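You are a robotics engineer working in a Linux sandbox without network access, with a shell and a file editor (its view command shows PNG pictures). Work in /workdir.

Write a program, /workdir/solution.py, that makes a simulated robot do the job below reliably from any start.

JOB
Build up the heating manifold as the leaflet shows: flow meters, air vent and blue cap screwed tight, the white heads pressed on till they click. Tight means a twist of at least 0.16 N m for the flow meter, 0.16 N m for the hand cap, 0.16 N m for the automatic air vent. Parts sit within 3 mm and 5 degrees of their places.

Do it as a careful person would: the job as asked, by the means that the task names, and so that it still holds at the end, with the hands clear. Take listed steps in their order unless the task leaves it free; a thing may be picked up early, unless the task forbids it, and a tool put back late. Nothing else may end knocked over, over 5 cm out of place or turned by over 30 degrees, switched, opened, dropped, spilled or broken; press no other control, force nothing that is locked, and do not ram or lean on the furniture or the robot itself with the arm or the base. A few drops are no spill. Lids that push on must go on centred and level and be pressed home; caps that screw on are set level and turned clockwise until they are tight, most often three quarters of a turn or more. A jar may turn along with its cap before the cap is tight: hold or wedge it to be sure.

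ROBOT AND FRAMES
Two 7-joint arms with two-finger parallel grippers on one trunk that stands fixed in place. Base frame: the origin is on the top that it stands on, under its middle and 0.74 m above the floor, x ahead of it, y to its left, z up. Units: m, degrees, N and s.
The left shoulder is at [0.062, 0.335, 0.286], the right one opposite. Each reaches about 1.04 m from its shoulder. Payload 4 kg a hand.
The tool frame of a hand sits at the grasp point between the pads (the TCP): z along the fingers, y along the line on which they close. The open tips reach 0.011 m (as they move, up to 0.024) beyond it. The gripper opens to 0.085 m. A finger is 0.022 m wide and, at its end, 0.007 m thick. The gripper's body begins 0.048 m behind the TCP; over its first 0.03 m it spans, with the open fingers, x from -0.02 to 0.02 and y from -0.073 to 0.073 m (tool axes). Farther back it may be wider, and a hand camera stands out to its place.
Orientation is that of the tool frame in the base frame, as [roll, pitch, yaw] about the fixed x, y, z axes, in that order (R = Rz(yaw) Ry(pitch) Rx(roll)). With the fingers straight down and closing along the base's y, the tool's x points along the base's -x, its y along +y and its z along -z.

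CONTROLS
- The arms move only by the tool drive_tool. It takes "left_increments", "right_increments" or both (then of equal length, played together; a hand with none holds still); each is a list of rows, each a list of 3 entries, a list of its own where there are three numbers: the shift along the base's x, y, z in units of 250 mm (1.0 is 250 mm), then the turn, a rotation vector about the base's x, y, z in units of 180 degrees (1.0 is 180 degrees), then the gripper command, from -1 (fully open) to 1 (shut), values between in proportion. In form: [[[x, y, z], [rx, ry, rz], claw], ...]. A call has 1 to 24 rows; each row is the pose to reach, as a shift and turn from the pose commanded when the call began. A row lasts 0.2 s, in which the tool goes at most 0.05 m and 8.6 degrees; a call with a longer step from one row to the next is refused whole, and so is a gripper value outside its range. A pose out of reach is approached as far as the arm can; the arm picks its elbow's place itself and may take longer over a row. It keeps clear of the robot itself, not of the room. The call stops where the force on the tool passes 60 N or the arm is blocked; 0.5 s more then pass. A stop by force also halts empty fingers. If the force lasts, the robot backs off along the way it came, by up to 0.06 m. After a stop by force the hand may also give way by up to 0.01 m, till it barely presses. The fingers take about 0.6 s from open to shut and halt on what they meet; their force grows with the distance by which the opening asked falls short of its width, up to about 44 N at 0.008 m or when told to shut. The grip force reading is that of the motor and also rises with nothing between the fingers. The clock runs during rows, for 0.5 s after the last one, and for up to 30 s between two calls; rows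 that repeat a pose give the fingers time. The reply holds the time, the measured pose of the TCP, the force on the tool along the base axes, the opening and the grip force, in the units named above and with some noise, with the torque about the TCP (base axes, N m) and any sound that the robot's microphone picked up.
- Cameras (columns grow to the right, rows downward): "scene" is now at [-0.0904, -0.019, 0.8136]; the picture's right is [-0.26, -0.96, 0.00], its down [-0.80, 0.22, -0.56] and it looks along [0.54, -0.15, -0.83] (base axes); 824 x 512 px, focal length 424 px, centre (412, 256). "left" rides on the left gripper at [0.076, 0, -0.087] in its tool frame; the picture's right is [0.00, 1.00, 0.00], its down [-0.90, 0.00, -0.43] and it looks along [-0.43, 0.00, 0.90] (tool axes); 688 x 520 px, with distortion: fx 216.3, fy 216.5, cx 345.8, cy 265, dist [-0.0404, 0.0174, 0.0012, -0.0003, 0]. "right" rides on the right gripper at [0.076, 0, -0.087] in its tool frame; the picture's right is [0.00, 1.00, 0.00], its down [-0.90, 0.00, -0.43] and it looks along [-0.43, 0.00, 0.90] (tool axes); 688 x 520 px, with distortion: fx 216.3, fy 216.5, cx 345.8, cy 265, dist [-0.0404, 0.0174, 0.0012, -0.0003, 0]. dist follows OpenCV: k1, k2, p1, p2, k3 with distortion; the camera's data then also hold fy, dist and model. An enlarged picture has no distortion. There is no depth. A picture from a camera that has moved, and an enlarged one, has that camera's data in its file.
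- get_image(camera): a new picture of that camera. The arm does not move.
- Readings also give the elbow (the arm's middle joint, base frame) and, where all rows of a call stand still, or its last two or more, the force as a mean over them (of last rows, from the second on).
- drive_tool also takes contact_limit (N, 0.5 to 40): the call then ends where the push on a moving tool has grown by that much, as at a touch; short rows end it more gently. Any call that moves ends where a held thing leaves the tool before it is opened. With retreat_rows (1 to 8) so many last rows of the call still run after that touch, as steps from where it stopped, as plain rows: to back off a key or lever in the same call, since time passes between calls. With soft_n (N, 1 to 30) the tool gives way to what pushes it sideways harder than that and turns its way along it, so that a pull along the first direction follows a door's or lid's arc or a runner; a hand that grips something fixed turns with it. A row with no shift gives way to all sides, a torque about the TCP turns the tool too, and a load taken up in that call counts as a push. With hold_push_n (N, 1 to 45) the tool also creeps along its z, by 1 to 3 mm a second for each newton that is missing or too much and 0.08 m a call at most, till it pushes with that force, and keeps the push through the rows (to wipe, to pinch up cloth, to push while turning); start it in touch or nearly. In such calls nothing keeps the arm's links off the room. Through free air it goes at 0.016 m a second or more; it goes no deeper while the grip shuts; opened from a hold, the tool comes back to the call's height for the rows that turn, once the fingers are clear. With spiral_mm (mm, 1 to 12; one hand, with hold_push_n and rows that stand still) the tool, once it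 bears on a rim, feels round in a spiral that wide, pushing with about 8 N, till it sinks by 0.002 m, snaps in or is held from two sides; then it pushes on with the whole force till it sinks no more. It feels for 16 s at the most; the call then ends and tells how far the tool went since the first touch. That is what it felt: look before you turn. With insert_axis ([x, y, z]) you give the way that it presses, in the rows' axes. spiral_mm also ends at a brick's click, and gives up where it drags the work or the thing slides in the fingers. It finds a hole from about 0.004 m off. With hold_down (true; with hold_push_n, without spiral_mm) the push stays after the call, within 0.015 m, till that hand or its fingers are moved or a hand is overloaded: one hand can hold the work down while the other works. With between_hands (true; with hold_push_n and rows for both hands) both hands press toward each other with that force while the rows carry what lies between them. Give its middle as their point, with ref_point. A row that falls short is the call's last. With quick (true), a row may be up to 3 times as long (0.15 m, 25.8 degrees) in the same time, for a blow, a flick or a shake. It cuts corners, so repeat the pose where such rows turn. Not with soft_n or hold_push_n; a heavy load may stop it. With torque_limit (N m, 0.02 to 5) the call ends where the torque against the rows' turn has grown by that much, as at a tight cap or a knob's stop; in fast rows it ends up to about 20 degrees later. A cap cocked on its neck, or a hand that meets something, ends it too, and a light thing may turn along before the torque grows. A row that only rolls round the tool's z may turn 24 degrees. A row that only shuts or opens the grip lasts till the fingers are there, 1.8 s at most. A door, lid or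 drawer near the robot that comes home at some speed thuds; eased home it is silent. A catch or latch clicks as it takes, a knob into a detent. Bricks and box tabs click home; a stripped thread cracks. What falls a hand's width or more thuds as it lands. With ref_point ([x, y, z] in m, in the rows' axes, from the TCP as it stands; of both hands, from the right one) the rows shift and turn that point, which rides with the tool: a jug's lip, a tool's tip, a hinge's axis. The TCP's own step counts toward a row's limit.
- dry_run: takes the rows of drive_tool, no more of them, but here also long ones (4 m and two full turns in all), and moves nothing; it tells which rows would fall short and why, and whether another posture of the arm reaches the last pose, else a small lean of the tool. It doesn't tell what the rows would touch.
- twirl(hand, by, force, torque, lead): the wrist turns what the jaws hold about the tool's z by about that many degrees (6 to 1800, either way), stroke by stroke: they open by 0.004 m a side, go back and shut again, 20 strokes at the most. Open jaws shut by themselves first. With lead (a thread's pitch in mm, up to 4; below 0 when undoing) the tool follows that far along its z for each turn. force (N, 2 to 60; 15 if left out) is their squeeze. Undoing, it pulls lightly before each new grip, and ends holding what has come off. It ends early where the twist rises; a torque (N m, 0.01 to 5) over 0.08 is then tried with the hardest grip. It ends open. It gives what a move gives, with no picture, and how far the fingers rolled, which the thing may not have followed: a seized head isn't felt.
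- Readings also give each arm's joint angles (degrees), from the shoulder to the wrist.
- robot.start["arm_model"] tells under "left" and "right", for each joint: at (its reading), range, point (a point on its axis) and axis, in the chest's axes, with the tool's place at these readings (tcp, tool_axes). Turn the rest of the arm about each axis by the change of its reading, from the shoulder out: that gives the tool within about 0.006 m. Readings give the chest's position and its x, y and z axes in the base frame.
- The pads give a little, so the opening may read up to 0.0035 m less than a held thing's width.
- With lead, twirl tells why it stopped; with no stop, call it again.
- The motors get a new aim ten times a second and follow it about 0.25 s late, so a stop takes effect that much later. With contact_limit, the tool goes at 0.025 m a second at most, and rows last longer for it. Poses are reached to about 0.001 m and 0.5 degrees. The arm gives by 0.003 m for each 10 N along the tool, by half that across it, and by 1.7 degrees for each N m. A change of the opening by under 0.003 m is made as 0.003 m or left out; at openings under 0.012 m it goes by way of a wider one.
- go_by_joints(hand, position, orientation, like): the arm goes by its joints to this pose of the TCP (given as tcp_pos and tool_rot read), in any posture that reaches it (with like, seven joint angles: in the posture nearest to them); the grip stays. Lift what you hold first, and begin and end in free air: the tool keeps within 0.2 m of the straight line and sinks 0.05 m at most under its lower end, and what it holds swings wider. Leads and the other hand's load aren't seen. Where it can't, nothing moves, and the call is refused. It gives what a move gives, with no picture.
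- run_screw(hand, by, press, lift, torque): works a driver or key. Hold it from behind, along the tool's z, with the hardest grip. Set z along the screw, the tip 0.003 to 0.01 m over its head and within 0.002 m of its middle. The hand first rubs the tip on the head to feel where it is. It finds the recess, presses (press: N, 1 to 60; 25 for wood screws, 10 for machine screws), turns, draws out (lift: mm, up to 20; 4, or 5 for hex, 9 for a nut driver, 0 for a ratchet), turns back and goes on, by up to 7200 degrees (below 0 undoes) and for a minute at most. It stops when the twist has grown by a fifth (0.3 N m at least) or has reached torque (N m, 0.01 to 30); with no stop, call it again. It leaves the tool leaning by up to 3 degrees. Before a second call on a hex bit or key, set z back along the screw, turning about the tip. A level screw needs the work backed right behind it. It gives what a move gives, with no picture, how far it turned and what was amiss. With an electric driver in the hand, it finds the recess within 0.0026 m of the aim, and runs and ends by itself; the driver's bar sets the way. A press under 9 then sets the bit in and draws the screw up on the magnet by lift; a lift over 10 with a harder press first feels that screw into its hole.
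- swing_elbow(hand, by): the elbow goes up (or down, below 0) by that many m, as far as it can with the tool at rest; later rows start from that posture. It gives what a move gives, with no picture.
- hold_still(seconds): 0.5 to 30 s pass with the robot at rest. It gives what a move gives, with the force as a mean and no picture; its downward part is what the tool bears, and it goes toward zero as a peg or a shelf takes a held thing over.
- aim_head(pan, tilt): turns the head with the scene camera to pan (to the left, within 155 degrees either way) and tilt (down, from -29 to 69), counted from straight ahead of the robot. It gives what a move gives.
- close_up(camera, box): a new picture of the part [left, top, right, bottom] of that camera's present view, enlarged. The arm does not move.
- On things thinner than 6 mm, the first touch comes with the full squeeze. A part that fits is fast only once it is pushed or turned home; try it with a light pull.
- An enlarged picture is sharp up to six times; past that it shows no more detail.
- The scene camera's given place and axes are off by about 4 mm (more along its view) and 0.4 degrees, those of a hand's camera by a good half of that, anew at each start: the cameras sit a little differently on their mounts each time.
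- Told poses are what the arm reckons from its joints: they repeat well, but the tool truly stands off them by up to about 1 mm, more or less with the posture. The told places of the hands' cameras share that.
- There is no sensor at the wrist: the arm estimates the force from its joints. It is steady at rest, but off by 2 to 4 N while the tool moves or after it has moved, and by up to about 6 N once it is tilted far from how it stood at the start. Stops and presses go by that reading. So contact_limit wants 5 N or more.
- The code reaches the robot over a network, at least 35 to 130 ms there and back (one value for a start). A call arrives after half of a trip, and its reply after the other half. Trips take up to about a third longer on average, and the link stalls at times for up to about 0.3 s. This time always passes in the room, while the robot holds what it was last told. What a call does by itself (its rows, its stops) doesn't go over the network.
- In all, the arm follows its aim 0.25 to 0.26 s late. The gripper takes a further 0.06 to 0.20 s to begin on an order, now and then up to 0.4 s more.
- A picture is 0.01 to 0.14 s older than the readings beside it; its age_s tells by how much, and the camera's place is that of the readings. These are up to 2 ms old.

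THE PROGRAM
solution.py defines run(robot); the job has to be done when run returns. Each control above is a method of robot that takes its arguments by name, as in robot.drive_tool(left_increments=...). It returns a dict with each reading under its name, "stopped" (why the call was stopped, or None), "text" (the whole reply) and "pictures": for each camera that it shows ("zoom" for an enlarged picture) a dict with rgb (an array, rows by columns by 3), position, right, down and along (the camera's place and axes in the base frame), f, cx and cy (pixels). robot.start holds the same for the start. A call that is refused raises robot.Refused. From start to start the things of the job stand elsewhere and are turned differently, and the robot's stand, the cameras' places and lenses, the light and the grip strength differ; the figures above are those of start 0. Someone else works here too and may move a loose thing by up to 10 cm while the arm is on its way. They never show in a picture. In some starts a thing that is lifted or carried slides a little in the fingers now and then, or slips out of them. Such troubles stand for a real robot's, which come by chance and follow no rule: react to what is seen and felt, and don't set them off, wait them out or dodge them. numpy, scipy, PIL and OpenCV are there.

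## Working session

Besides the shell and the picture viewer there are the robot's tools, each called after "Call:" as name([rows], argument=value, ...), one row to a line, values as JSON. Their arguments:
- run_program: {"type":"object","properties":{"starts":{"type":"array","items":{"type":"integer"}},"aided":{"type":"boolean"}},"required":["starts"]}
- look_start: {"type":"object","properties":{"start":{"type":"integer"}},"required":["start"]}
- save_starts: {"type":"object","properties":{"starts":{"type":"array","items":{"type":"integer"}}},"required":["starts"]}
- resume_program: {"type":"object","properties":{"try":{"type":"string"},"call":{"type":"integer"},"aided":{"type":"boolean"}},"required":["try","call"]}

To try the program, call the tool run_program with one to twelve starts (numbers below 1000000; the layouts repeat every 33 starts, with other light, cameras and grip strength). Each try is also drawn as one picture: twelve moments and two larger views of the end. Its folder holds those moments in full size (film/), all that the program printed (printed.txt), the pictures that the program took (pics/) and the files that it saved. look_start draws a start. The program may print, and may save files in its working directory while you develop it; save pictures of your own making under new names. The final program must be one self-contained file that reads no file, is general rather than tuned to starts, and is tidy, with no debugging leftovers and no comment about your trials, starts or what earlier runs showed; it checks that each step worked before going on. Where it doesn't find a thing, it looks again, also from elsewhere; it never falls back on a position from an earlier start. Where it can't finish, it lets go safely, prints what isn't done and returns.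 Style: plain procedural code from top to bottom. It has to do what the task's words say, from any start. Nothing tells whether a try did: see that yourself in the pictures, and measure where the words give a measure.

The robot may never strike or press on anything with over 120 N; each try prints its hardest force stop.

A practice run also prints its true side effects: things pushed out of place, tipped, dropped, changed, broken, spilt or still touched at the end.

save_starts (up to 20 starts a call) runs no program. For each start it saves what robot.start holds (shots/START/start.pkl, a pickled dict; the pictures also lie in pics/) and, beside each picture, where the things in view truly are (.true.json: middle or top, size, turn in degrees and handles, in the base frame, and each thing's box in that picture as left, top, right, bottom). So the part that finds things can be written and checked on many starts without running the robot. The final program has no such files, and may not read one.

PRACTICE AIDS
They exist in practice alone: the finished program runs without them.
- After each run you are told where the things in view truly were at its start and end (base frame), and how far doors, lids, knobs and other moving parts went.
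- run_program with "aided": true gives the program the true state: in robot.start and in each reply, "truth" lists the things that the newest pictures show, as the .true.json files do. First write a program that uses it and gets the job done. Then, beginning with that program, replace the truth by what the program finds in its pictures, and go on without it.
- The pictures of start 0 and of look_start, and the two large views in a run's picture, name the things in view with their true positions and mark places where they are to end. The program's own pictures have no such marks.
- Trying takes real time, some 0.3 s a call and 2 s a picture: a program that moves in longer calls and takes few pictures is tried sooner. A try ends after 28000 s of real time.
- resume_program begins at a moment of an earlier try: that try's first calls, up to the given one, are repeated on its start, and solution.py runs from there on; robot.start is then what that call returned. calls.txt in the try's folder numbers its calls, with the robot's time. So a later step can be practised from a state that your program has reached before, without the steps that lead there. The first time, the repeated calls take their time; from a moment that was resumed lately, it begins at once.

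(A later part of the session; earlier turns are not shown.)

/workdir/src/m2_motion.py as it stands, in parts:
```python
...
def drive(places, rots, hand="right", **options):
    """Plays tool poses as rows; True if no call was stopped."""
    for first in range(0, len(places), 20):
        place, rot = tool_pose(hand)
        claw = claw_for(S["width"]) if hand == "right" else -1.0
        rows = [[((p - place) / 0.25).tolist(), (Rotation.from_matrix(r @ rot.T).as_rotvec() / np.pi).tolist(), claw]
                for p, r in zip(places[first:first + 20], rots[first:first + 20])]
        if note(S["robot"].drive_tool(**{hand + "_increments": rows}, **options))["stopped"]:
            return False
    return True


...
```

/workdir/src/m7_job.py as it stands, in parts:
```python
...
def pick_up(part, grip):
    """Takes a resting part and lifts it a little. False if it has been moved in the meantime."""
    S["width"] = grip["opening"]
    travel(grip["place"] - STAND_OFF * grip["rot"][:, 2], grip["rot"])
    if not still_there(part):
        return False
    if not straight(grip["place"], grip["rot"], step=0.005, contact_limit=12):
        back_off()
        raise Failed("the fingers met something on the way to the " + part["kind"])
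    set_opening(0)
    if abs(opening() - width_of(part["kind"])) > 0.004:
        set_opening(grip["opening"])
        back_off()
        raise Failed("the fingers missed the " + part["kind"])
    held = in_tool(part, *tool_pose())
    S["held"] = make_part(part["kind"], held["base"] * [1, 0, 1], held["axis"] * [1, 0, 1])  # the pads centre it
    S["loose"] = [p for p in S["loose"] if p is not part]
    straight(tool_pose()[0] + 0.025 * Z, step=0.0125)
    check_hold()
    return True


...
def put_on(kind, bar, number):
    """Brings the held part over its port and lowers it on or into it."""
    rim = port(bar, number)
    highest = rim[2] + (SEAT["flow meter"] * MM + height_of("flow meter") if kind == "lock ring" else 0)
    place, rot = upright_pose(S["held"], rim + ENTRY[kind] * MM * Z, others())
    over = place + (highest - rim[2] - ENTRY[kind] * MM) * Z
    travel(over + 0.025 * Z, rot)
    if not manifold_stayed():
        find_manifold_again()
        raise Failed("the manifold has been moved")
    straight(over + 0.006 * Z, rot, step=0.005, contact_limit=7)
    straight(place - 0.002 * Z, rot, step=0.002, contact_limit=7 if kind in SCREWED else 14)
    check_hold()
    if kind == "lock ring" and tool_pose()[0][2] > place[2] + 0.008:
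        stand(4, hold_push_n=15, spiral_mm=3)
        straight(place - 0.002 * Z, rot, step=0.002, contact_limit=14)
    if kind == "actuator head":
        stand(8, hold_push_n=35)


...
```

```bash
cd /workdir; cut -c1-230 runs/024_start3/log.txt | sed 's/drive_tool //; s/contact_limit/cl/; s/hold_push_n/hp/' | head -150
```

```text
   5.7 straighten [111.9, -37.1, 75.1, 96.5, 35.7, 93.6, 142.2]
   7.3    #4 go_by_joints  [ 500.  -300.   299.9] F [0.0, 0.2, 0.9] w 0.0 None []
  37.5 mount [-0.01, 1.82, -1.65, -0.07, 0.08, 0.01] manifold [ 518.6 -118.9    0. ] -0.05 bench [ 850.6 -387.7    0. ] -0.05
  56.9 survey 17 head@[-272.   86.] t90; head@[-157.  181.] t90; meter@[-400.  138.] t101; thermometer@[-134.  261.] t0; ring@[-335.  122.] t0; meter@[-498.   90.] t101; cap@[-140.  119.] t0; meter@[-590.  190.] t101; ring@[-425. 
  56.9 == ('seat bush', 'red', 1) call 33
  80.9 port red 1 origin [ 518.6 -118.9    0. ] truth-est [-0.6 -1.1  0. ]
  83.9 look bush@[-269.  157.] t0 -> bush@[-269.  157.] t0 q0.93 s0.83 truth-est [-0.7 -1.9  0.5] tilt 0/0 pic 16
  83.9 grip then None cost 0.2 margin 9.5 gap 7 lean 0 call 37
  91.5    #41 {'cl': 12} [ 581.5 -231.2   31.8] F [0.6, 0.5, 1.2] w 0.03 None []
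  97.6 picked True w 0.016
  99.9 over port True in hand truth-est [ 0.3 -0.7 -0.1] tilt 0/0 pic 18
  99.9    #46 {'cl': 7} [462.1 -79.  145.3] F [2.4, 0.8, -0.8] w 0.016 None []
 101.5    #47 {'cl': 14} [460.4 -79.1 136.9] F [-0.5, -1.8, 1.3] w 0.016 touch []
 108.3    #52 {'cl': 7} [460.4 -79.8 144.8] F [1.1, -1.4, 0.6] w 0.0 touch []
 110.1    #53 {'hp': 45} [460.2 -79.7 130. ] F [-12.0, -6.7, 45.5] w 0.0 None []
 113.3 pressed ('seat bush', 'red', 1) [14.9  0.1]
 113.3 == ('seat bush', 'red', 2) call 54
 114.6 port red 2 origin [ 518.5 -119.3    0. ] truth-est [-0.5 -0.7  0. ]
 117.4 look bush@[-560.  309.] t0 -> bush@[-560.  309.] t0 q0.89 s0.85 truth-est [-1.2 -1.   0.5] tilt 0/0 pic 20
 117.4 grip then None cost 0.7 margin 15.9 gap 7 lean 0 call 58
 121.0    #61 {'cl': 12} [290.2 -78.5  32.9] F [0.9, -1.6, 1.7] w 0.03 None []
 126.9 picked True w 0.016
 129.7 over port True in hand truth-est [-0.8 -1.  -0.1] tilt 0/0 pic 22
 129.7    #66 {'cl': 7} [518.4 -79.6 144.9] F [1.8, -1.8, -0.5] w 0.016 None []
 131.4    #67 {'cl': 14} [519.2 -78.3 137.4] F [-1.3, -2.1, 6.7] w 0.016 None []
 138.3    #72 {'cl': 7} [517.7 -79.  144. ] F [0.8, 0.6, -0.9] w 0.0 touch []
 139.9    #73 {'hp': 45} [518.7 -78.3 130.3] F [-11.9, -8.3, 45.6] w 0.0 None []
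 143.2 pressed ('seat bush', 'red', 2) [14.1  0.4]
 143.2 == ('seat bush', 'red', 3) call 74
 144.5 port red 3 origin [ 518.4 -119.1    0. ] truth-est [-0.4 -0.9  0. ]
 149.2 look bush@[-506.  185.] t0 -> bush@[-506.  185.] t0 q0.89 s0.85 truth-est [-0.6 -0.8  0.5] tilt 0/0 pic 24
 149.2 grip then None cost 0.9 margin 9.4 gap 7 lean 0 call 78
 155.4    #81 {'cl': 12} [ 345.4 -203.5   33.1] F [1.4, 0.7, -1.1] w 0.03 None []
 161.4 picked True w 0.0156
 164.1 over port True in hand truth-est [-0.  -1.1  0.6] tilt 0/0 pic 26
 164.1    #86 {'cl': 7} [576.7 -80.1 146. ] F [0.1, -0.6, 1.5] w 0.0156 None []
 165.8    #87 {'cl': 14} [577.1 -78.6 136.2] F [0.4, -0.5, 6.5] w 0.0156 None []
 172.9    #92 {'cl': 7} [576.3 -79.2 143. ] F [-0.2, 0.9, -0.4] w 0.0 touch []
 174.7    #93 {'hp': 45} [577. -79. 130.] F [-13.9, -8.3, 45.3] w 0.0 None []
 177.9 pressed ('seat bush', 'red', 3) [13.1  0.1]
 177.9 == ('flow meter', 'red', 1) call 94
 179.9 straighten [22.5, 19.5, -15.6, 103.8, 6.3, 57.6, -20.6]
 181.3    #97 go_by_joints  [ 500.  -298.9  299.9] F [-0.6, -1.9, 0.2] w 0.0 None []
 186.4 port red 1 origin [ 518.5 -119.     0. ] truth-est [-0.5 -1.   0. ]
 189.2 look meter@[-400.  138.] t101 -> meter@[-400.  138.] t101 q0.92 s0.68 truth-est [-1.  -0.6 -0. ] tilt 101/101 pic 28
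 189.2 grip then 101 cost 0.4 margin 11.6 gap 7 lean 11 call 101
 193.6    #104 {'cl': 12} [ 449.4 -264.6   30. ] F [1.1, -0.1, 0.0] w 0.0433 None []
 199.4 picked True w 0.03
 204.8    #108 {'cl': 7} [ 424.8 -242.5   41.6] F [0.6, -1.0, -0.2] w 0.03 None []
 206.2    #109 {'cl': 6} [ 425.7 -242.5   29.9] F [-1.0, -1.0, -1.1] w 0.03 touch []
 212.2 set meter@[-413.  135.] t101
 213.7 look meter@[-413.  135.] t101 -> meter@[-418.  127.] t101 q0.87 s0.67 truth-est [-0.3 -1.2 -0. ] tilt 101/101 pic 30
 213.7 grip then 101 cost 0.4 margin 14.0 gap 7 lean 11 call 113
 217.6    #116 {'cl': 12} [ 419.2 -253.2   28.8] F [1.0, -1.3, -1.6] w 0.0445 None []
 224.3 picked True w 0.0296
 226.4    #120 {'cl': 7} [ 425.7 -243.3   41.3] F [0.6, -0.7, 0.8] w 0.0296 None []
 227.8    #121 {'cl': 6} [ 426.2 -243.1   29.3] F [0.0, -1.3, 0.1] w 0.0296 touch []
 232.9 set meter@[-413.  135.] t101
 234.4 look meter@[-413.  135.] t101 -> meter@[-410.  138.] t101 q0.88 s0.66 truth-est [-0.4 -0.9 -0. ] tilt 101/101 pic 32
 234.4 grip then 0 cost 3.0 margin 11.4 gap 7 lean 41 call 125
 238.5    #128 {'cl': 12} [ 440.1 -249.3   26.6] F [1.8, -0.2, -0.8] w 0.0433 None []
 244.3 picked True w 0.0296
 250.6    #133 {'cl': 7} [ 500.4 -355.4   34.5] F [1.4, 0.6, -1.3] w 0.0296 None []
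 252.0    #134 {'cl': 6} [ 500.6 -355.5   24. ] F [1.0, 0.7, 1.7] w 0.0296 touch []
 257.0 set meter@[-353.   45.] t0
 262.6 look meter@[-353.   45.] t0 -> meter@[-352.   47.] t0 q0.95 s0.77 truth-est [-1.4 -1.2  0. ] tilt 0/0 pic 34
 262.6 grip then None cost 0.0 margin 12.6 gap 7 lean 0 call 139
 266.1    #142 {'cl': 12} [ 498.1 -341.1   26.8] F [2.1, -1.4, 1.1] w 0.0437 None []
 271.9 picked True w 0.0296
 274.4 over port True in hand truth-est [-1.  -0.6 -0.3] tilt 0/0 pic 36
 274.4    #147 {'cl': 7} [461.  -79.2 138.7] F [0.6, -0.8, 1.0] w 0.0296 None []
 276.2    #148 {'cl': 7} [460.5 -79.4 130.4] F [0.2, -1.3, 0.3] w 0.0296 touch []
 280.1    #151 twirl {'by': 1800, 'force': 15, 'torque': 0.25, 'lead': 1.5} [459.8 -79.9 131.1] F [2.1, 0.6, 0.0] w 0.0445 None ['fingers rolled: 900.0', 'strokes: 6']
 343.4    #152 twirl {'by': 1800, 'force': 15, 'torque': 0.25, 'lead': 1.5} [459.9 -79.3 130.5] F [-0.4, -0.1, -0.2] w 0.0445 the twist at the wrist rose to the torque asked for ['fingers rolled: 144.0', 'strokes: 3']
 373.2    #156 {'cl': 7} [461.2 -78.8 177.4] F [0.2, -1.5, -0.5] w 0.0 touch []
 377.2 pressed ('flow meter', 'red', 1) [0.5 0.5]
 377.2 == ('flow meter', 'red', 2) call 157
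 378.6 port red 2 origin [ 518.2 -119.2    0. ] truth-est [-0.2 -0.8  0. ]
 382.5 look meter@[-497.   87.] t101 -> meter@[-498.   87.] t101 q0.92 s0.63 truth-est [-0.9 -1.1 -0. ] tilt 101/101 pic 38
 382.5 grip then 101 cost 0.4 margin 14.3 gap 7 lean 9 call 161
 389.2    #164 {'cl': 12} [ 371.5 -295.7   29.8] F [0.7, -1.2, -0.2] w 0.0437 None []
 395.9 picked True w 0.0296
 399.8    #168 {'cl': 7} [ 440.3 -234.2   41.4] F [-0.3, -1.6, -0.4] w 0.0296 None []
 401.2    #169 {'cl': 6} [ 440.9 -234.2   30. ] F [0.9, 0.1, 0.3] w 0.0296 touch []
 406.1 set meter@[-413.  135.] t101
 407.4 look meter@[-413.  135.] t101 -> meter@[-412.  134.] t101 q0.92 s0.67 truth-est [-0.9 -1.1 -0. ] tilt 101/101 pic 40
 407.4 grip then 0 cost 3.1 margin 11.4 gap 7 lean 41 call 173
 415.7    #177 {'cl': 12} [ 438.8 -252.8   27. ] F [1.4, -1.0, -1.4] w 0.0437 None []
 421.8 picked True w 0.03
 429.2    #182 {'cl': 7} [ 499.5 -355.6   34.2] F [1.3, -0.3, 0.2] w 0.03 None []
 430.7    #183 {'cl': 6} [ 500.3 -356.7   23.1] F [0.3, -0.7, 5.1] w 0.03 None []
 436.1 set meter@[-353.   45.] t0
 441.9 look meter@[-353.   45.] t0 -> meter@[-352.   45.] t0 q0.95 s0.77 truth-est [-0.7 -0.7  0. ] tilt 0/0 pic 42
 441.9 grip then None cost 0.0 margin 12.6 gap 7 lean 0 call 188
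 445.3    #191 {'cl': 12} [ 499.1 -342.3   26.6] F [-0.9, -1.6, -1.0] w 0.0441 None []
 451.1 picked True w 0.0296
 453.9 over port True in hand truth-est [-1.4 -0.2 -0.5] tilt 0/0 pic 44
 453.9    #196 {'cl': 7} [518.6 -78.3 139. ] F [0.4, 0.6, -1.9] w 0.0296 None []
 455.6    #197 {'cl': 7} [518.9 -79.3 130.8] F [-1.1, -2.0, 3.5] w 0.0296 None []
 460.1    #200 twirl {'by': 1800, 'force': 15, 'torque': 0.25, 'lead': 1.5} [518.2 -79.6 129.6] F [0.2, 0.2, -1.6] w 0.0445 None ['fingers rolled: 890.0', 'strokes: 6']
 522.7    #201 twirl {'by': 1800, 'force': 15, 'torque': 0.25, 'lead': 1.5} [517.3 -79.9 129.5] F [2.6, -0.3, -2.0] w 0.0445 the twist at the wrist rose to the torque asked for ['fingers rolled: 181.0', 'strokes: 4']
 561.9    #205 {'cl': 7} [518.3 -79.9 177.4] F [1.1, -1.2, 1.8] w 0.0 touch []
 565.7 pressed ('flow meter', 'red', 2) [0.5 0.5]
 565.7 == ('flow meter', 'red', 3) call 206
 566.6 port red 3 origin [ 518.3 -119.1    0. ] truth-est [-0.3 -0.9  0. ]
 571.1 look meter@[-590.  190.] t101 -> meter@[-590.  190.] t101 q0.92 s0.67 truth-est [-0.5 -1.1 -0. ] tilt 101/101 pic 46
 571.1 grip then 101 cost 1.2 margin 11.3 gap 7 lean 39 call 210
 580.4    #214 {'cl': 12} [ 255.3 -172.3   27.8] F [0.9, 0.5, 1.0] w 0.0433 None []
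 586.0 picked True w 0.03
 595.8    #219 {'cl': 7} [ 484.1 -365.5   39.4] F [2.0, -1.2, -0.8] w 0.03 None []
 597.2    #220 {'cl': 6} [ 485.  -365.2   28.2] F [2.4, 0.3, -0.7] w 0.03 touch []
 602.3 set meter@[-353.   45.] t101
 605.0 look meter@[-353.   45.] t101 -> meter@[-350.   45.] t101 q0.94 s0.67 truth-est [-1.4 -0.5 -0. ] tilt 101/101 pic 48
 605.0 grip then 0 cost 3.0 margin 10.7 gap 7 lean 41 call 224
 612.3    #228 {'cl': 12} [ 499.7 -342.6   27.3] F [0.7, -1.0, -0.4] w 0.0445 None []
 618.1 picked True w 0.0296
 624.7    #233 {'cl': 7} [ 499.4 -356.9   35.9] F [1.9, -0.1, -1.4] w 0.0296 None []
 626.1    #234 {'cl': 6} [ 500.  -356.8   25.2] F [0.8, -0.9, 0.2] w 0.0296 touch []
 631.0 set meter@[-353.   45.] t0
 636.7 look meter@[-353.   45.] t0 -> meter@[-353.   46.] t0 q0.95 s0.78 truth-est [-1.1 -1.2  0. ] tilt 0/0 pic 50
 636.7 grip then None cost 0.0 margin 12.6 gap 7 lean 0 call 239
 640.0    #242 {'cl': 12} [ 497.8 -342.1   26.3] F [0.3, -0.6, -0.7] w 0.0437 None []
 646.2 picked True w 0.03
 648.7 over port True in hand truth-est [-1.2  0.4 -0.5] tilt 0/0 pic 52
 648.7    #247 {'cl': 7} [575.4 -79.  139.1] F [0.9, -0.9, -0.7] w 0.03 None []
 650.3    #248 {'cl': 7} [575.7 -78.8 130.9] F [-0.2, -1.2, 2.8] w 0.03 None []
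 654.6    #251 twirl {'by': 1800, 'force': 15, 'torque': 0.25, 'lead': 1.5} [575.5 -78.8 130.8] F [0.9, -0.7, -0.1] w 0.0441 None ['fingers rolled: 880.0', 'strokes: 6']
 717.0    #252 twirl {'by': 1800, 'force': 15, 'torque': 0.25, 'lead': 1.5} [575.8 -78.9 130.1] F [0.7, -2.9, 1.7] w 0.0445 the twist at the wrist rose to the torque asked for ['fingers rolled: 193.0', 'strokes: 4']
 756.0    #256 {'cl': 7} [575.9 -78.9 177.5] F [0.5, -1.3, 2.6] w 0.0 touch []
 759.8 pressed ('flow meter', 'red', 3) [0.6 0.6]
 759.8 == ('lock ring', 'red', 1) call 257
 761.7 port red 1 origin [ 518.1 -119.1    0. ] truth-est [-0.1 -0.9  0. ]
 764.7 look ring@[-335.  122.] t0 -> ring@[-335.  122.] t0 q1.00 s0.87 truth-est [-0.7 -1.2  0. ] tilt 0/0 pic 54
 764.7 grip then None cost 0.0 margin 11.9 gap 7 lean 0 call 261
 767.3    #264 {'cl': 12} [ 514.8 -265.6   26.2] F [0.9, -1.0, -0.1] w 0.0413 None []
 773.4 picked True w 0.0281
 776.6 over port True in hand truth-est [-1.3 -0.9 -0. ] tilt 0/0 pic 56
 776.6    #269 {'cl': 7} [460.4 -78.6 185.3] F [-0.1, 0.4, 0.1] w 0.0281 None []
 778.3    #270 {'cl': 14} [459.1 -79.5 145.5] F [0.0, -0.3, 0.9] w 0.0281 None []
 782.9    #271 {'cl': 14} [459.3 -79.2 143.9] F [-1.2, -1.1, 3.9] w 0.0281 None []
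 788.8    #276 {'cl': 7} [460.7 -78.7 153.4] F [-0.1, -1.6, 2.9] w 0.0207 touch []
 792.6    #277 {'hp': 15} [461.2 -78.2 153. ] F [-2.8, -3.3, 14.7] w 0.0207 None []
 796.0 pressed ('lock ring', 'red', 1) [ 0.4 -0. ]
 796.0 == ('lock ring', 'red', 2) call 278
 797.1 port red 2 origin [ 518.3 -118.6    0. ] truth-est [-0.3 -1.4  0. ]
 800.0 look ring@[-426.   61.] t0 -> ring@[-426.   61.] t0 q1.00 s0.86 truth-est [-0.9 -1.4  0. ] tilt 0/0 pic 58
 800.0 grip then None cost 0.5 margin 11.9 gap 7 lean 0 call 282
 803.3    #285 {'cl': 12} [ 425.4 -326.6   26.8] F [1.0, -1.2, 0.1] w 0.041 None []
 809.1 picked True w 0.0281
 811.9 over port True in hand truth-est [-0.3 -0.9 -0.6] tilt 0/0 pic 60
```

View /workdir/runs/024_start3/film.png

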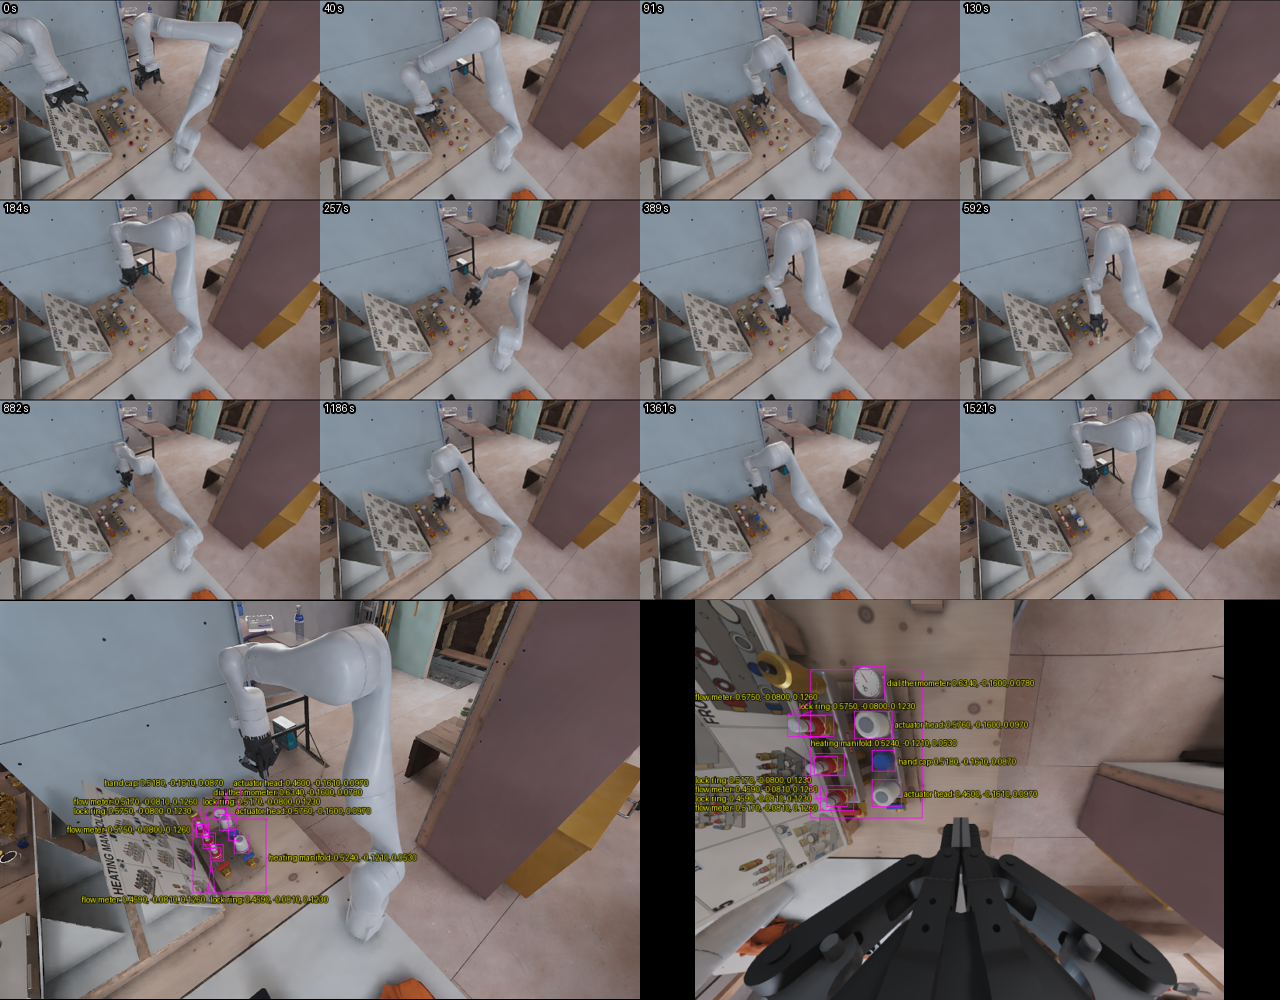

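```bash
cd /workdir && wc -l src/*.py dev/*.py && ls runs | tail -5
```

```text
   315 src/m1_model.py
   141 src/m2_motion.py
   177 src/m3_plan.py
    58 src/m4_see.py
   317 src/m5_parts.py
   164 src/m6_find.py
   320 src/m7_job.py
   114 dev/aid.py
    62 dev/ba.py
   108 dev/base.py
    21 dev/lab.py
    15 dev/mont.py
    45 dev/rect.py
    63 dev/spy.py
    19 dev/t_fail.py
    14 dev/t_far.py
    15 dev/t_far2.py
    13 dev/t_find.py
    37 dev/t_plan.py
    24 dev/t_survey.py
  2042 total
020_start65
021_start0
022_start0
023_start0
024_start3
```

```bash
cd /workdir && cat src/m1_model.py
```

```text
"""Builds up the heating manifold with the right arm, in the order of the leaflet.

Lengths are in metres and angles in degrees, unless a table says otherwise.
A part is a dict: its kind, the middle of its base and its axis from base to top.
"""
import cv2
import numpy as np
from scipy.ndimage import gaussian_filter, map_coordinates
from scipy.optimize import least_squares
from scipy.spatial.transform import Rotation

MM = 0.001
X, Y, Z = np.eye(3)

WOOD, WHITE, GREY, BLACK, BRASS, RED, BLUE, HOLLOW = range(8)

# Per kind, in mm: its stack of cylinders (from, to, radius, colour), the band that the pads may hold,
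# the height of the finger tips in a grip from above, and the tilts at which it can rest on the bench.
KINDS = {
    "seat bush": dict(stack=[(0, 17, 8, BLACK)], band=(0, 17, 8), tips=9, rests=(0, 90)),
    "flow meter": dict(stack=[(0, 18, 14.8, BRASS), (18, 39, 8, WHITE), (39, 41.5, 8, RED), (41.5, 54, 8, WHITE)],
                       band=(0, 18, 14.8), tips=3, rests=(0, 101, 180)),
    "lock ring": dict(stack=[(0, 12, 13.5, RED)], hole=8.6, band=(0, 12, 13.5), tips=2.5, rests=(0, 90)),
    "air vent": dict(stack=[(0, 17, 14.8, BRASS), (17, 50, 17, BRASS), (50, 52, 15, BRASS), (52, 60, 5, BLACK)],
                     band=(18, 49, 17), tips=26, rests=(0, 90)),
    "valve insert": dict(stack=[(0, 17, 8, BRASS), (17, 22, 2.2, WHITE)], band=(0, 17, 8), tips=9, rests=(0, 90, 139)),
    "hand cap": dict(stack=[(0, 0, 11, HOLLOW), (0, 28, 15.7, BLUE)], band=(0, 28, 15.7), tips=10, rests=(0, 90, 180)),
    "actuator head": dict(stack=[(0, 0, 12, HOLLOW), (0, 3, 19, WHITE), (3, 9, 19, GREY), (9, 45, 19, WHITE),
                                 (45, 48, 17, WHITE), (48, 48, 10, GREY)], band=(0, 44, 19), tips=22, rests=(0, 90, 180)),
    "thermometer": dict(stack=[(0, 19, 4, GREY), (19, 31, 20, GREY), (31, 31, 18, WHITE)],
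                        band=(19, 31, 20), tips=16, rests=(0, 50, 90, 180)),
    # pieces of the manifold by which it is found
    "port": dict(stack=[(-18, -7.5, 13.4, BRASS), (-7.5, 0, 11, BRASS), (0, 0, 8, BLACK)]),
    "small port": dict(stack=[(-18, 0, 8.9, BRASS)]),
    "red handle": dict(stack=[(-19, 19, 7, RED)]),
    "blue handle": dict(stack=[(-19, 19, 7, BLUE)]),
}

# The leaflet's steps: what goes on which port. A fitted part's base stands so many mm above the port's rim.
STEPS = [(kind, bar, number) for kind, bar, numbers in (
    ("seat bush", "red", (1, 2, 3)), ("flow meter", "red", (1, 2, 3)), ("lock ring", "red", (1, 2, 3)),
    ("air vent", "red", (4,)), ("valve insert", "blue", (1, 2, 3)), ("hand cap", "blue", (2,)),
    ("actuator head", "blue", (1, 3)), ("thermometer", "blue", (4,))) for number in numbers]
SEAT = {"seat bush": -17, "flow meter": -7, "lock ring": 11, "air vent": -7, "valve insert": -17.5,
        "hand cap": -7, "actuator head": -7, "thermometer": -17.5}

# The manifold's frame: origin on the bench between the second ports, x along the bars, y toward the red bar.
PITCH = 0.058
BAR_Y = {"red": 0.040, "blue": -0.040}
PORT_TOP = {"red": 0.106, "blue": 0.080}
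MANIFOLD_BOXES = [  # in mm: x from, to, y from, to, z from, to
    (-120, 135, -78, 78, 0, 12),  # base board
    (-86, 134, -56, -24, 0, 60), (-86, 134, 24, 56, 0, 86),  # bars
    (-122, -86, -54, -26, 30, 58), (-122, -86, 26, 54, 56, 84),  # valves
    (-106, -92, -59, -21, 58, 77), (-106, -92, 21, 59, 84, 103),  # their handles
]

# The bench's frame: origin at the corner between its right edge and its edge at the wall, x toward the wall.
BENCH_LENGTH = 0.643
BENCH_BOXES = [
    (20, 300, -600, 1500, -100, 1500),  # wall
    (-98, -47, 119, 169, 0, 18),  # wooden block
    (-538, -110, 358, 900, 60, 76),  # deck under the leaflet
    (-527, -490, 369, 900, 0, 60), (-157, -118, 369, 900, 0, 60),  # its legs
]
LEAFLET = (-538, -114, (360, 76), (510, 334))  # x from, to, then y and z of its lower and upper edge

S = {}  # the robot, its last readings and what is known of the bench


class Failed(Exception):
    """A step did not work out."""


# ---------------------------------------------------------------- geometry

def unit(v):
    v = np.asarray(v, float)
    return v / np.linalg.norm(v, axis=-1, keepdims=True)


def turn(axis, angle):
    """Rotation matrices about one axis, for one angle or an array of them."""
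    k = np.array([[0, -axis[2], axis[1]], [axis[2], 0, -axis[0]], [-axis[1], axis[0], 0]])
    a = np.radians(angle)[..., None, None]
    return np.eye(3) + np.sin(a) * k + (1 - np.cos(a)) * (k @ k)


def angle_between(a, b):
    return float(np.degrees(np.arccos(np.clip(np.dot(a, b), -1, 1))))


def tool_axes(closing, along):
    return np.stack([np.cross(closing, along), closing, along], -1)


def downward(heading):
    """The tool straight down, with its camera on the side of that heading."""
    return turn(Z, heading) @ np.diag([1.0, -1.0, -1.0])


def to_base(frame, points):
    """frame is "manifold" or "bench"."""
    origin, yaw = S[frame]
    return origin + np.asarray(points) @ turn(Z, yaw).T


def from_base(frame, points):
    origin, yaw = S[frame]
    return (np.asarray(points) - origin) @ turn(Z, yaw)


def port(bar, number):
    """The middle of a port's upper rim; number 1 is next to the valve handle."""
    return to_base("manifold", [(number - 2) * PITCH, BAR_Y[bar], PORT_TOP[bar]])


def make_part(kind, base, axis=Z):
    return dict(kind=kind, base=np.array(base, float), axis=unit(axis))


def height_of(kind):
    return KINDS[kind]["stack"][-1][1] * MM


def middle(part):
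    return part["base"] + part["axis"] * height_of(part["kind"]) / 2


def depth_below_base(kind, up_along_axis):
    """How far a part reaches under its base point, given the upward share of its axis."""
    across = np.sqrt(max(0.0, 1 - up_along_axis ** 2))
    return max(r * across - h * up_along_axis for *ends, r, _ in KINDS[kind]["stack"] for h in ends) * MM


def floor_height(xy):
    """The top that a part rests on there: the bench, the manifold's board or the block."""
    for frame, (x0, x1, y0, y1, _, top) in (("manifold", MANIFOLD_BOXES[0]), ("bench", BENCH_BOXES[1])):
        x, y, _ = from_base(frame, [xy[0], xy[1], 0]) / MM
        if x0 < x < x1 and y0 < y < y1:
            return top * MM
    return 0.0


def resting(kind, xy, tilt, heading, floor=0.0):
    """The part at rest, with its middle over xy."""
    t, h = np.radians([tilt, heading])
    axis = np.array([np.sin(t) * np.cos(h), np.sin(t) * np.sin(h), np.cos(t)])
    base = np.array([xy[0], xy[1], 0.0]) - axis * height_of(kind) / 2
    base[2] = floor + depth_below_base(kind, axis[2])
    return make_part(kind, base, axis)


def across_axis(axis):
    """Two directions at right angles to the axis and to each other; the first is level."""
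    x, y, z = axis
    level = np.hypot(x, y)
    u, v = (-y / level, x / level) if level > 1e-6 else (0.0, 1.0)
    return np.array([[u, v, 0], [-z * v, z * u, x * v - y * u]])


def part_points(part):
    """Points on the rims of a part's cylinders."""
    u, v = across_axis(part["axis"])
    t = np.radians(np.arange(0, 360, 30))[:, None]
    ring = np.cos(t) * u + np.sin(t) * v
    return np.vstack([part["base"] + (h * part["axis"] + r * ring) * MM
                      for *ends, r, _ in KINDS[part["kind"]]["stack"] for h in ends])


# ---------------------------------------------------------------- arm and gripper

def learn_arm(start):
    model, chest = start["arm_model"]["right"], np.array(start["chest position"])
    S["arm"] = dict(at=np.array(model["at"]), axis=unit(model["axis"]), point=np.array(model["point"]) + chest,
                    tcp=np.array(model["tcp"]) + chest, axes=np.array(model["tool_axes"]).T,
                    range=np.array(model["range"]))


def forward(joints):
    """Tool places, tool axes, joint places and joint axes for rows of joint angles."""
    arm, joints = S["arm"], np.atleast_2d(joints)
    rot, shift, places, axes = np.tile(np.eye(3), (len(joints), 1, 1)), 0.0, [], []
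    for j in range(7):
        places.append(rot @ arm["point"][j] + shift)
        axes.append(rot @ arm["axis"][j])
        rot = rot @ turn(arm["axis"][j], joints[:, j] - arm["at"][j])
        shift = places[-1] - rot @ arm["point"][j]
    return rot @ arm["tcp"] + shift, rot @ arm["axes"], np.stack(places, 1), np.stack(axes, 1)


def inverse(places, rots):
    """Elbow-up joint angles for tool poses, and the room left to the nearest limit (below 0: out of reach)."""
    arm, places, rots = S["arm"], np.atleast_2d(places), np.reshape(rots, (-1, 3, 3))
    joints = np.tile([0, 35, 0, 85, 0, 60, 0.0], (len(places), 1))
    wrist = places - 0.31 * rots[:, :, 2] - arm["point"][1]
    joints[:, 0] = np.degrees(np.arctan2(wrist[:, 1], wrist[:, 0]))
    free = [0, 1, 3, 4, 5]
    for _ in range(22):
        p, r, points, axes = forward(joints)
        error = np.hstack([places - p, 0.3 * (rots[:, :, 2] - r[:, :, 2])])
        jac = np.concatenate([np.cross(axes, p[:, None] - points), 0.3 * np.cross(axes, r[:, None, :, 2])], 2)[:, free]
        step = np.linalg.solve(jac @ jac.transpose(0, 2, 1) + 1e-4 * np.eye(5), jac @ error[..., None])[..., 0]
        joints[:, free] += np.clip(np.degrees(step), -20, 20)
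    _, r, _, axes = forward(joints)
    joints[:, 6] = np.degrees(np.arctan2(np.sum(np.cross(r[:, :, 0], rots[:, :, 0]) * axes[:, 6], 1),
                                         np.sum(r[:, :, 0] * rots[:, :, 0], 1)))
    room = np.minimum(joints - arm["range"][:, 0], arm["range"][:, 1] - joints).min(1)
    room = np.minimum(room, np.minimum(joints[:, 3] - 15, joints[:, 5] - 5))  # keep off the stretched postures
    return joints, np.where(np.linalg.norm(error, axis=1) < MM, room, -99)


def tip_reach(opening):
    """How far the finger tips stand beyond the TCP."""
    return np.sqrt(0.057 ** 2 - (opening / 2 - 0.006) ** 2) - 0.0328


def grid(xs, ys, zs, radius):
    return [(x, y, z, radius) for x in xs for y in ys for z in zs]


def hand_spheres(opening):
    """The gripper as spheres in the tool frame: rows of x, y, z and radius."""
    half, tip = opening / 2 / MM, tip_reach(opening) / MM
    knuckle = np.array([half + 25.5, tip - 51])
    heel = np.array([np.interp(half, [0, 10, 19, 30], [54.5, 58.5, 60, 62]), np.interp(half, [0, 19, 43], [-63, -73, -86])])
    finger = grid([-11, -4, 4, 11], [half, half + 7.5], [tip, tip - 7, tip - 16, tip - 27, tip - 38], 0)
    finger += grid([-6.5, 6.5], [half + 14], [tip - 7, tip - 18, tip - 29], 0)
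    finger += grid([-7, 7], [half + 14], [tip - 42], 6) + grid([-11, 0, 11], [half + 3], [tip - 48], 6)
    for share in (0, 0.5, 1):
        y, z = knuckle + share * (heel - knuckle)
        finger += grid([-8, 0, 8], [y], [z], 7)
    body = grid([-10, 10], [-30, -15, 0, 15, 30], [-59], 11) + grid([-12, 12], [-25, 0, 25], [-88], 24)
    body += grid([0], [0], [-112, -135, -160, -190, -220, -250, -280], 42)
    body += grid([-42], [-6, 6], [-95, -111], 16) + grid([55, 80], [0], [-98, -110], 19)
    body += grid([35, 60], [-28, 0, 28], [-154], 25)
    finger = np.array(finger)
    return np.vstack([finger, finger * [1, -1, 1, 1], body]) * MM


# ---------------------------------------------------------------- clearances

def boxes_distance(x, y, z, boxes):
    distance = np.full(x.shape, np.inf, x.dtype)
    for x0, x1, y0, y1, z0, z1 in boxes:
        a, b, c = np.maximum(x0 - x, x - x1), np.maximum(y0 - y, y - y1), np.maximum(z0 - z, z - z1)
        outside = np.sqrt(np.maximum(a, 0) ** 2 + np.maximum(b, 0) ** 2 + np.maximum(c, 0) ** 2)
        distance = np.minimum(distance, outside + np.minimum(np.maximum(np.maximum(a, b), c), 0))
    return distance


def cylinder_distance(points, base, axis, low, high, radius):
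    offset = points - base
    along = offset @ axis
    out = np.sqrt(np.maximum(np.sum(offset ** 2, -1) - along ** 2, 0)) - radius
    over = np.maximum(low - along, along - high)
    return np.hypot(np.maximum(out, 0), np.maximum(over, 0)) + np.minimum(np.maximum(out, over), 0)


def fixture_distance(points):
    """Distance of points from the manifold, the leaflet, the block and the wall."""
    x, y, z = np.ascontiguousarray(from_base("bench", points).T / MM, np.float32)
    near, far, foot, top = LEAFLET
    run, rise = unit(np.subtract(top, foot))
    leaflet = np.max([(z - foot[1]) * run - (y - foot[0]) * rise, near - x, x - far, z - top[1], foot[1] - z], 0)
    distance = np.minimum(leaflet, boxes_distance(x, y, z, BENCH_BOXES))
    x, y, z = np.ascontiguousarray(from_base("manifold", points).T / MM, np.float32)
    distance = np.minimum(distance, boxes_distance(x, y, z, MANIFOLD_BOXES))
    beside_port = x - np.clip(np.round(x * MM / PITCH), -1, 2) * PITCH / MM
    for bar in BAR_Y:
        out, over = np.hypot(beside_port, y - BAR_Y[bar] / MM) - 13.5, z - PORT_TOP[bar] / MM
        distance = np.minimum(distance, np.hypot(np.maximum(out, 0), np.maximum(over, 0)) + np.minimum(np.maximum(out, over), 0))
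    return distance * MM


def free_distance(points, parts):
    """Distance of points from the fixtures and from those parts; the bench's top is not counted."""
    distance = fixture_distance(points)
    for part in parts:
        near = np.flatnonzero(np.abs(points - middle(part)).max(1) < 0.09)
        for low, high, radius, _ in KINDS[part["kind"]]["stack"]:
            found = cylinder_distance(points[near], part["base"], part["axis"], low * MM, high * MM, radius * MM)
            distance[near] = np.minimum(distance[near], found)
    return distance


def clearance(places, rots, spheres, parts, bench_allowance=0.0):
    """For each tool pose, the narrowest gap between the spheres and the surroundings."""
    points = np.reshape(places, (-1, 1, 3)) + spheres[:, :3] @ np.reshape(rots, (-1, 3, 3)).transpose(0, 2, 1)
    distance = free_distance(points.reshape(-1, 3), parts).reshape(points.shape[:2])
    is_pad = spheres[:, 3] == 0
    distance = np.minimum(distance, points[..., 2] + bench_allowance * is_pad)
    return (distance - spheres[:, 3]).min(1)


def forearm_clearance(joints):
    places = forward(joints)[2]
    share = np.linspace(0, 1, 5)[:, None]
    points = places[:, 3, None] * (1 - share) + places[:, 5, None] * share
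    distance = np.minimum(fixture_distance(points.reshape(-1, 3)), points[..., 2].ravel())
    return distance.reshape(len(places), -1).min(1) - 0.06


def seated(kind, bar, number):
    return make_part(kind, port(bar, number) + SEAT[kind] * MM * Z)


def fitted_parts():
    """The parts fitted so far, but for the bushes, which vanish in their ports."""
    return [seated(*step) for step in S["done"] if step[0] != "seat bush"]


def others(part=None):
    return [p for p in S["loose"] if p is not part] + fitted_parts()
```

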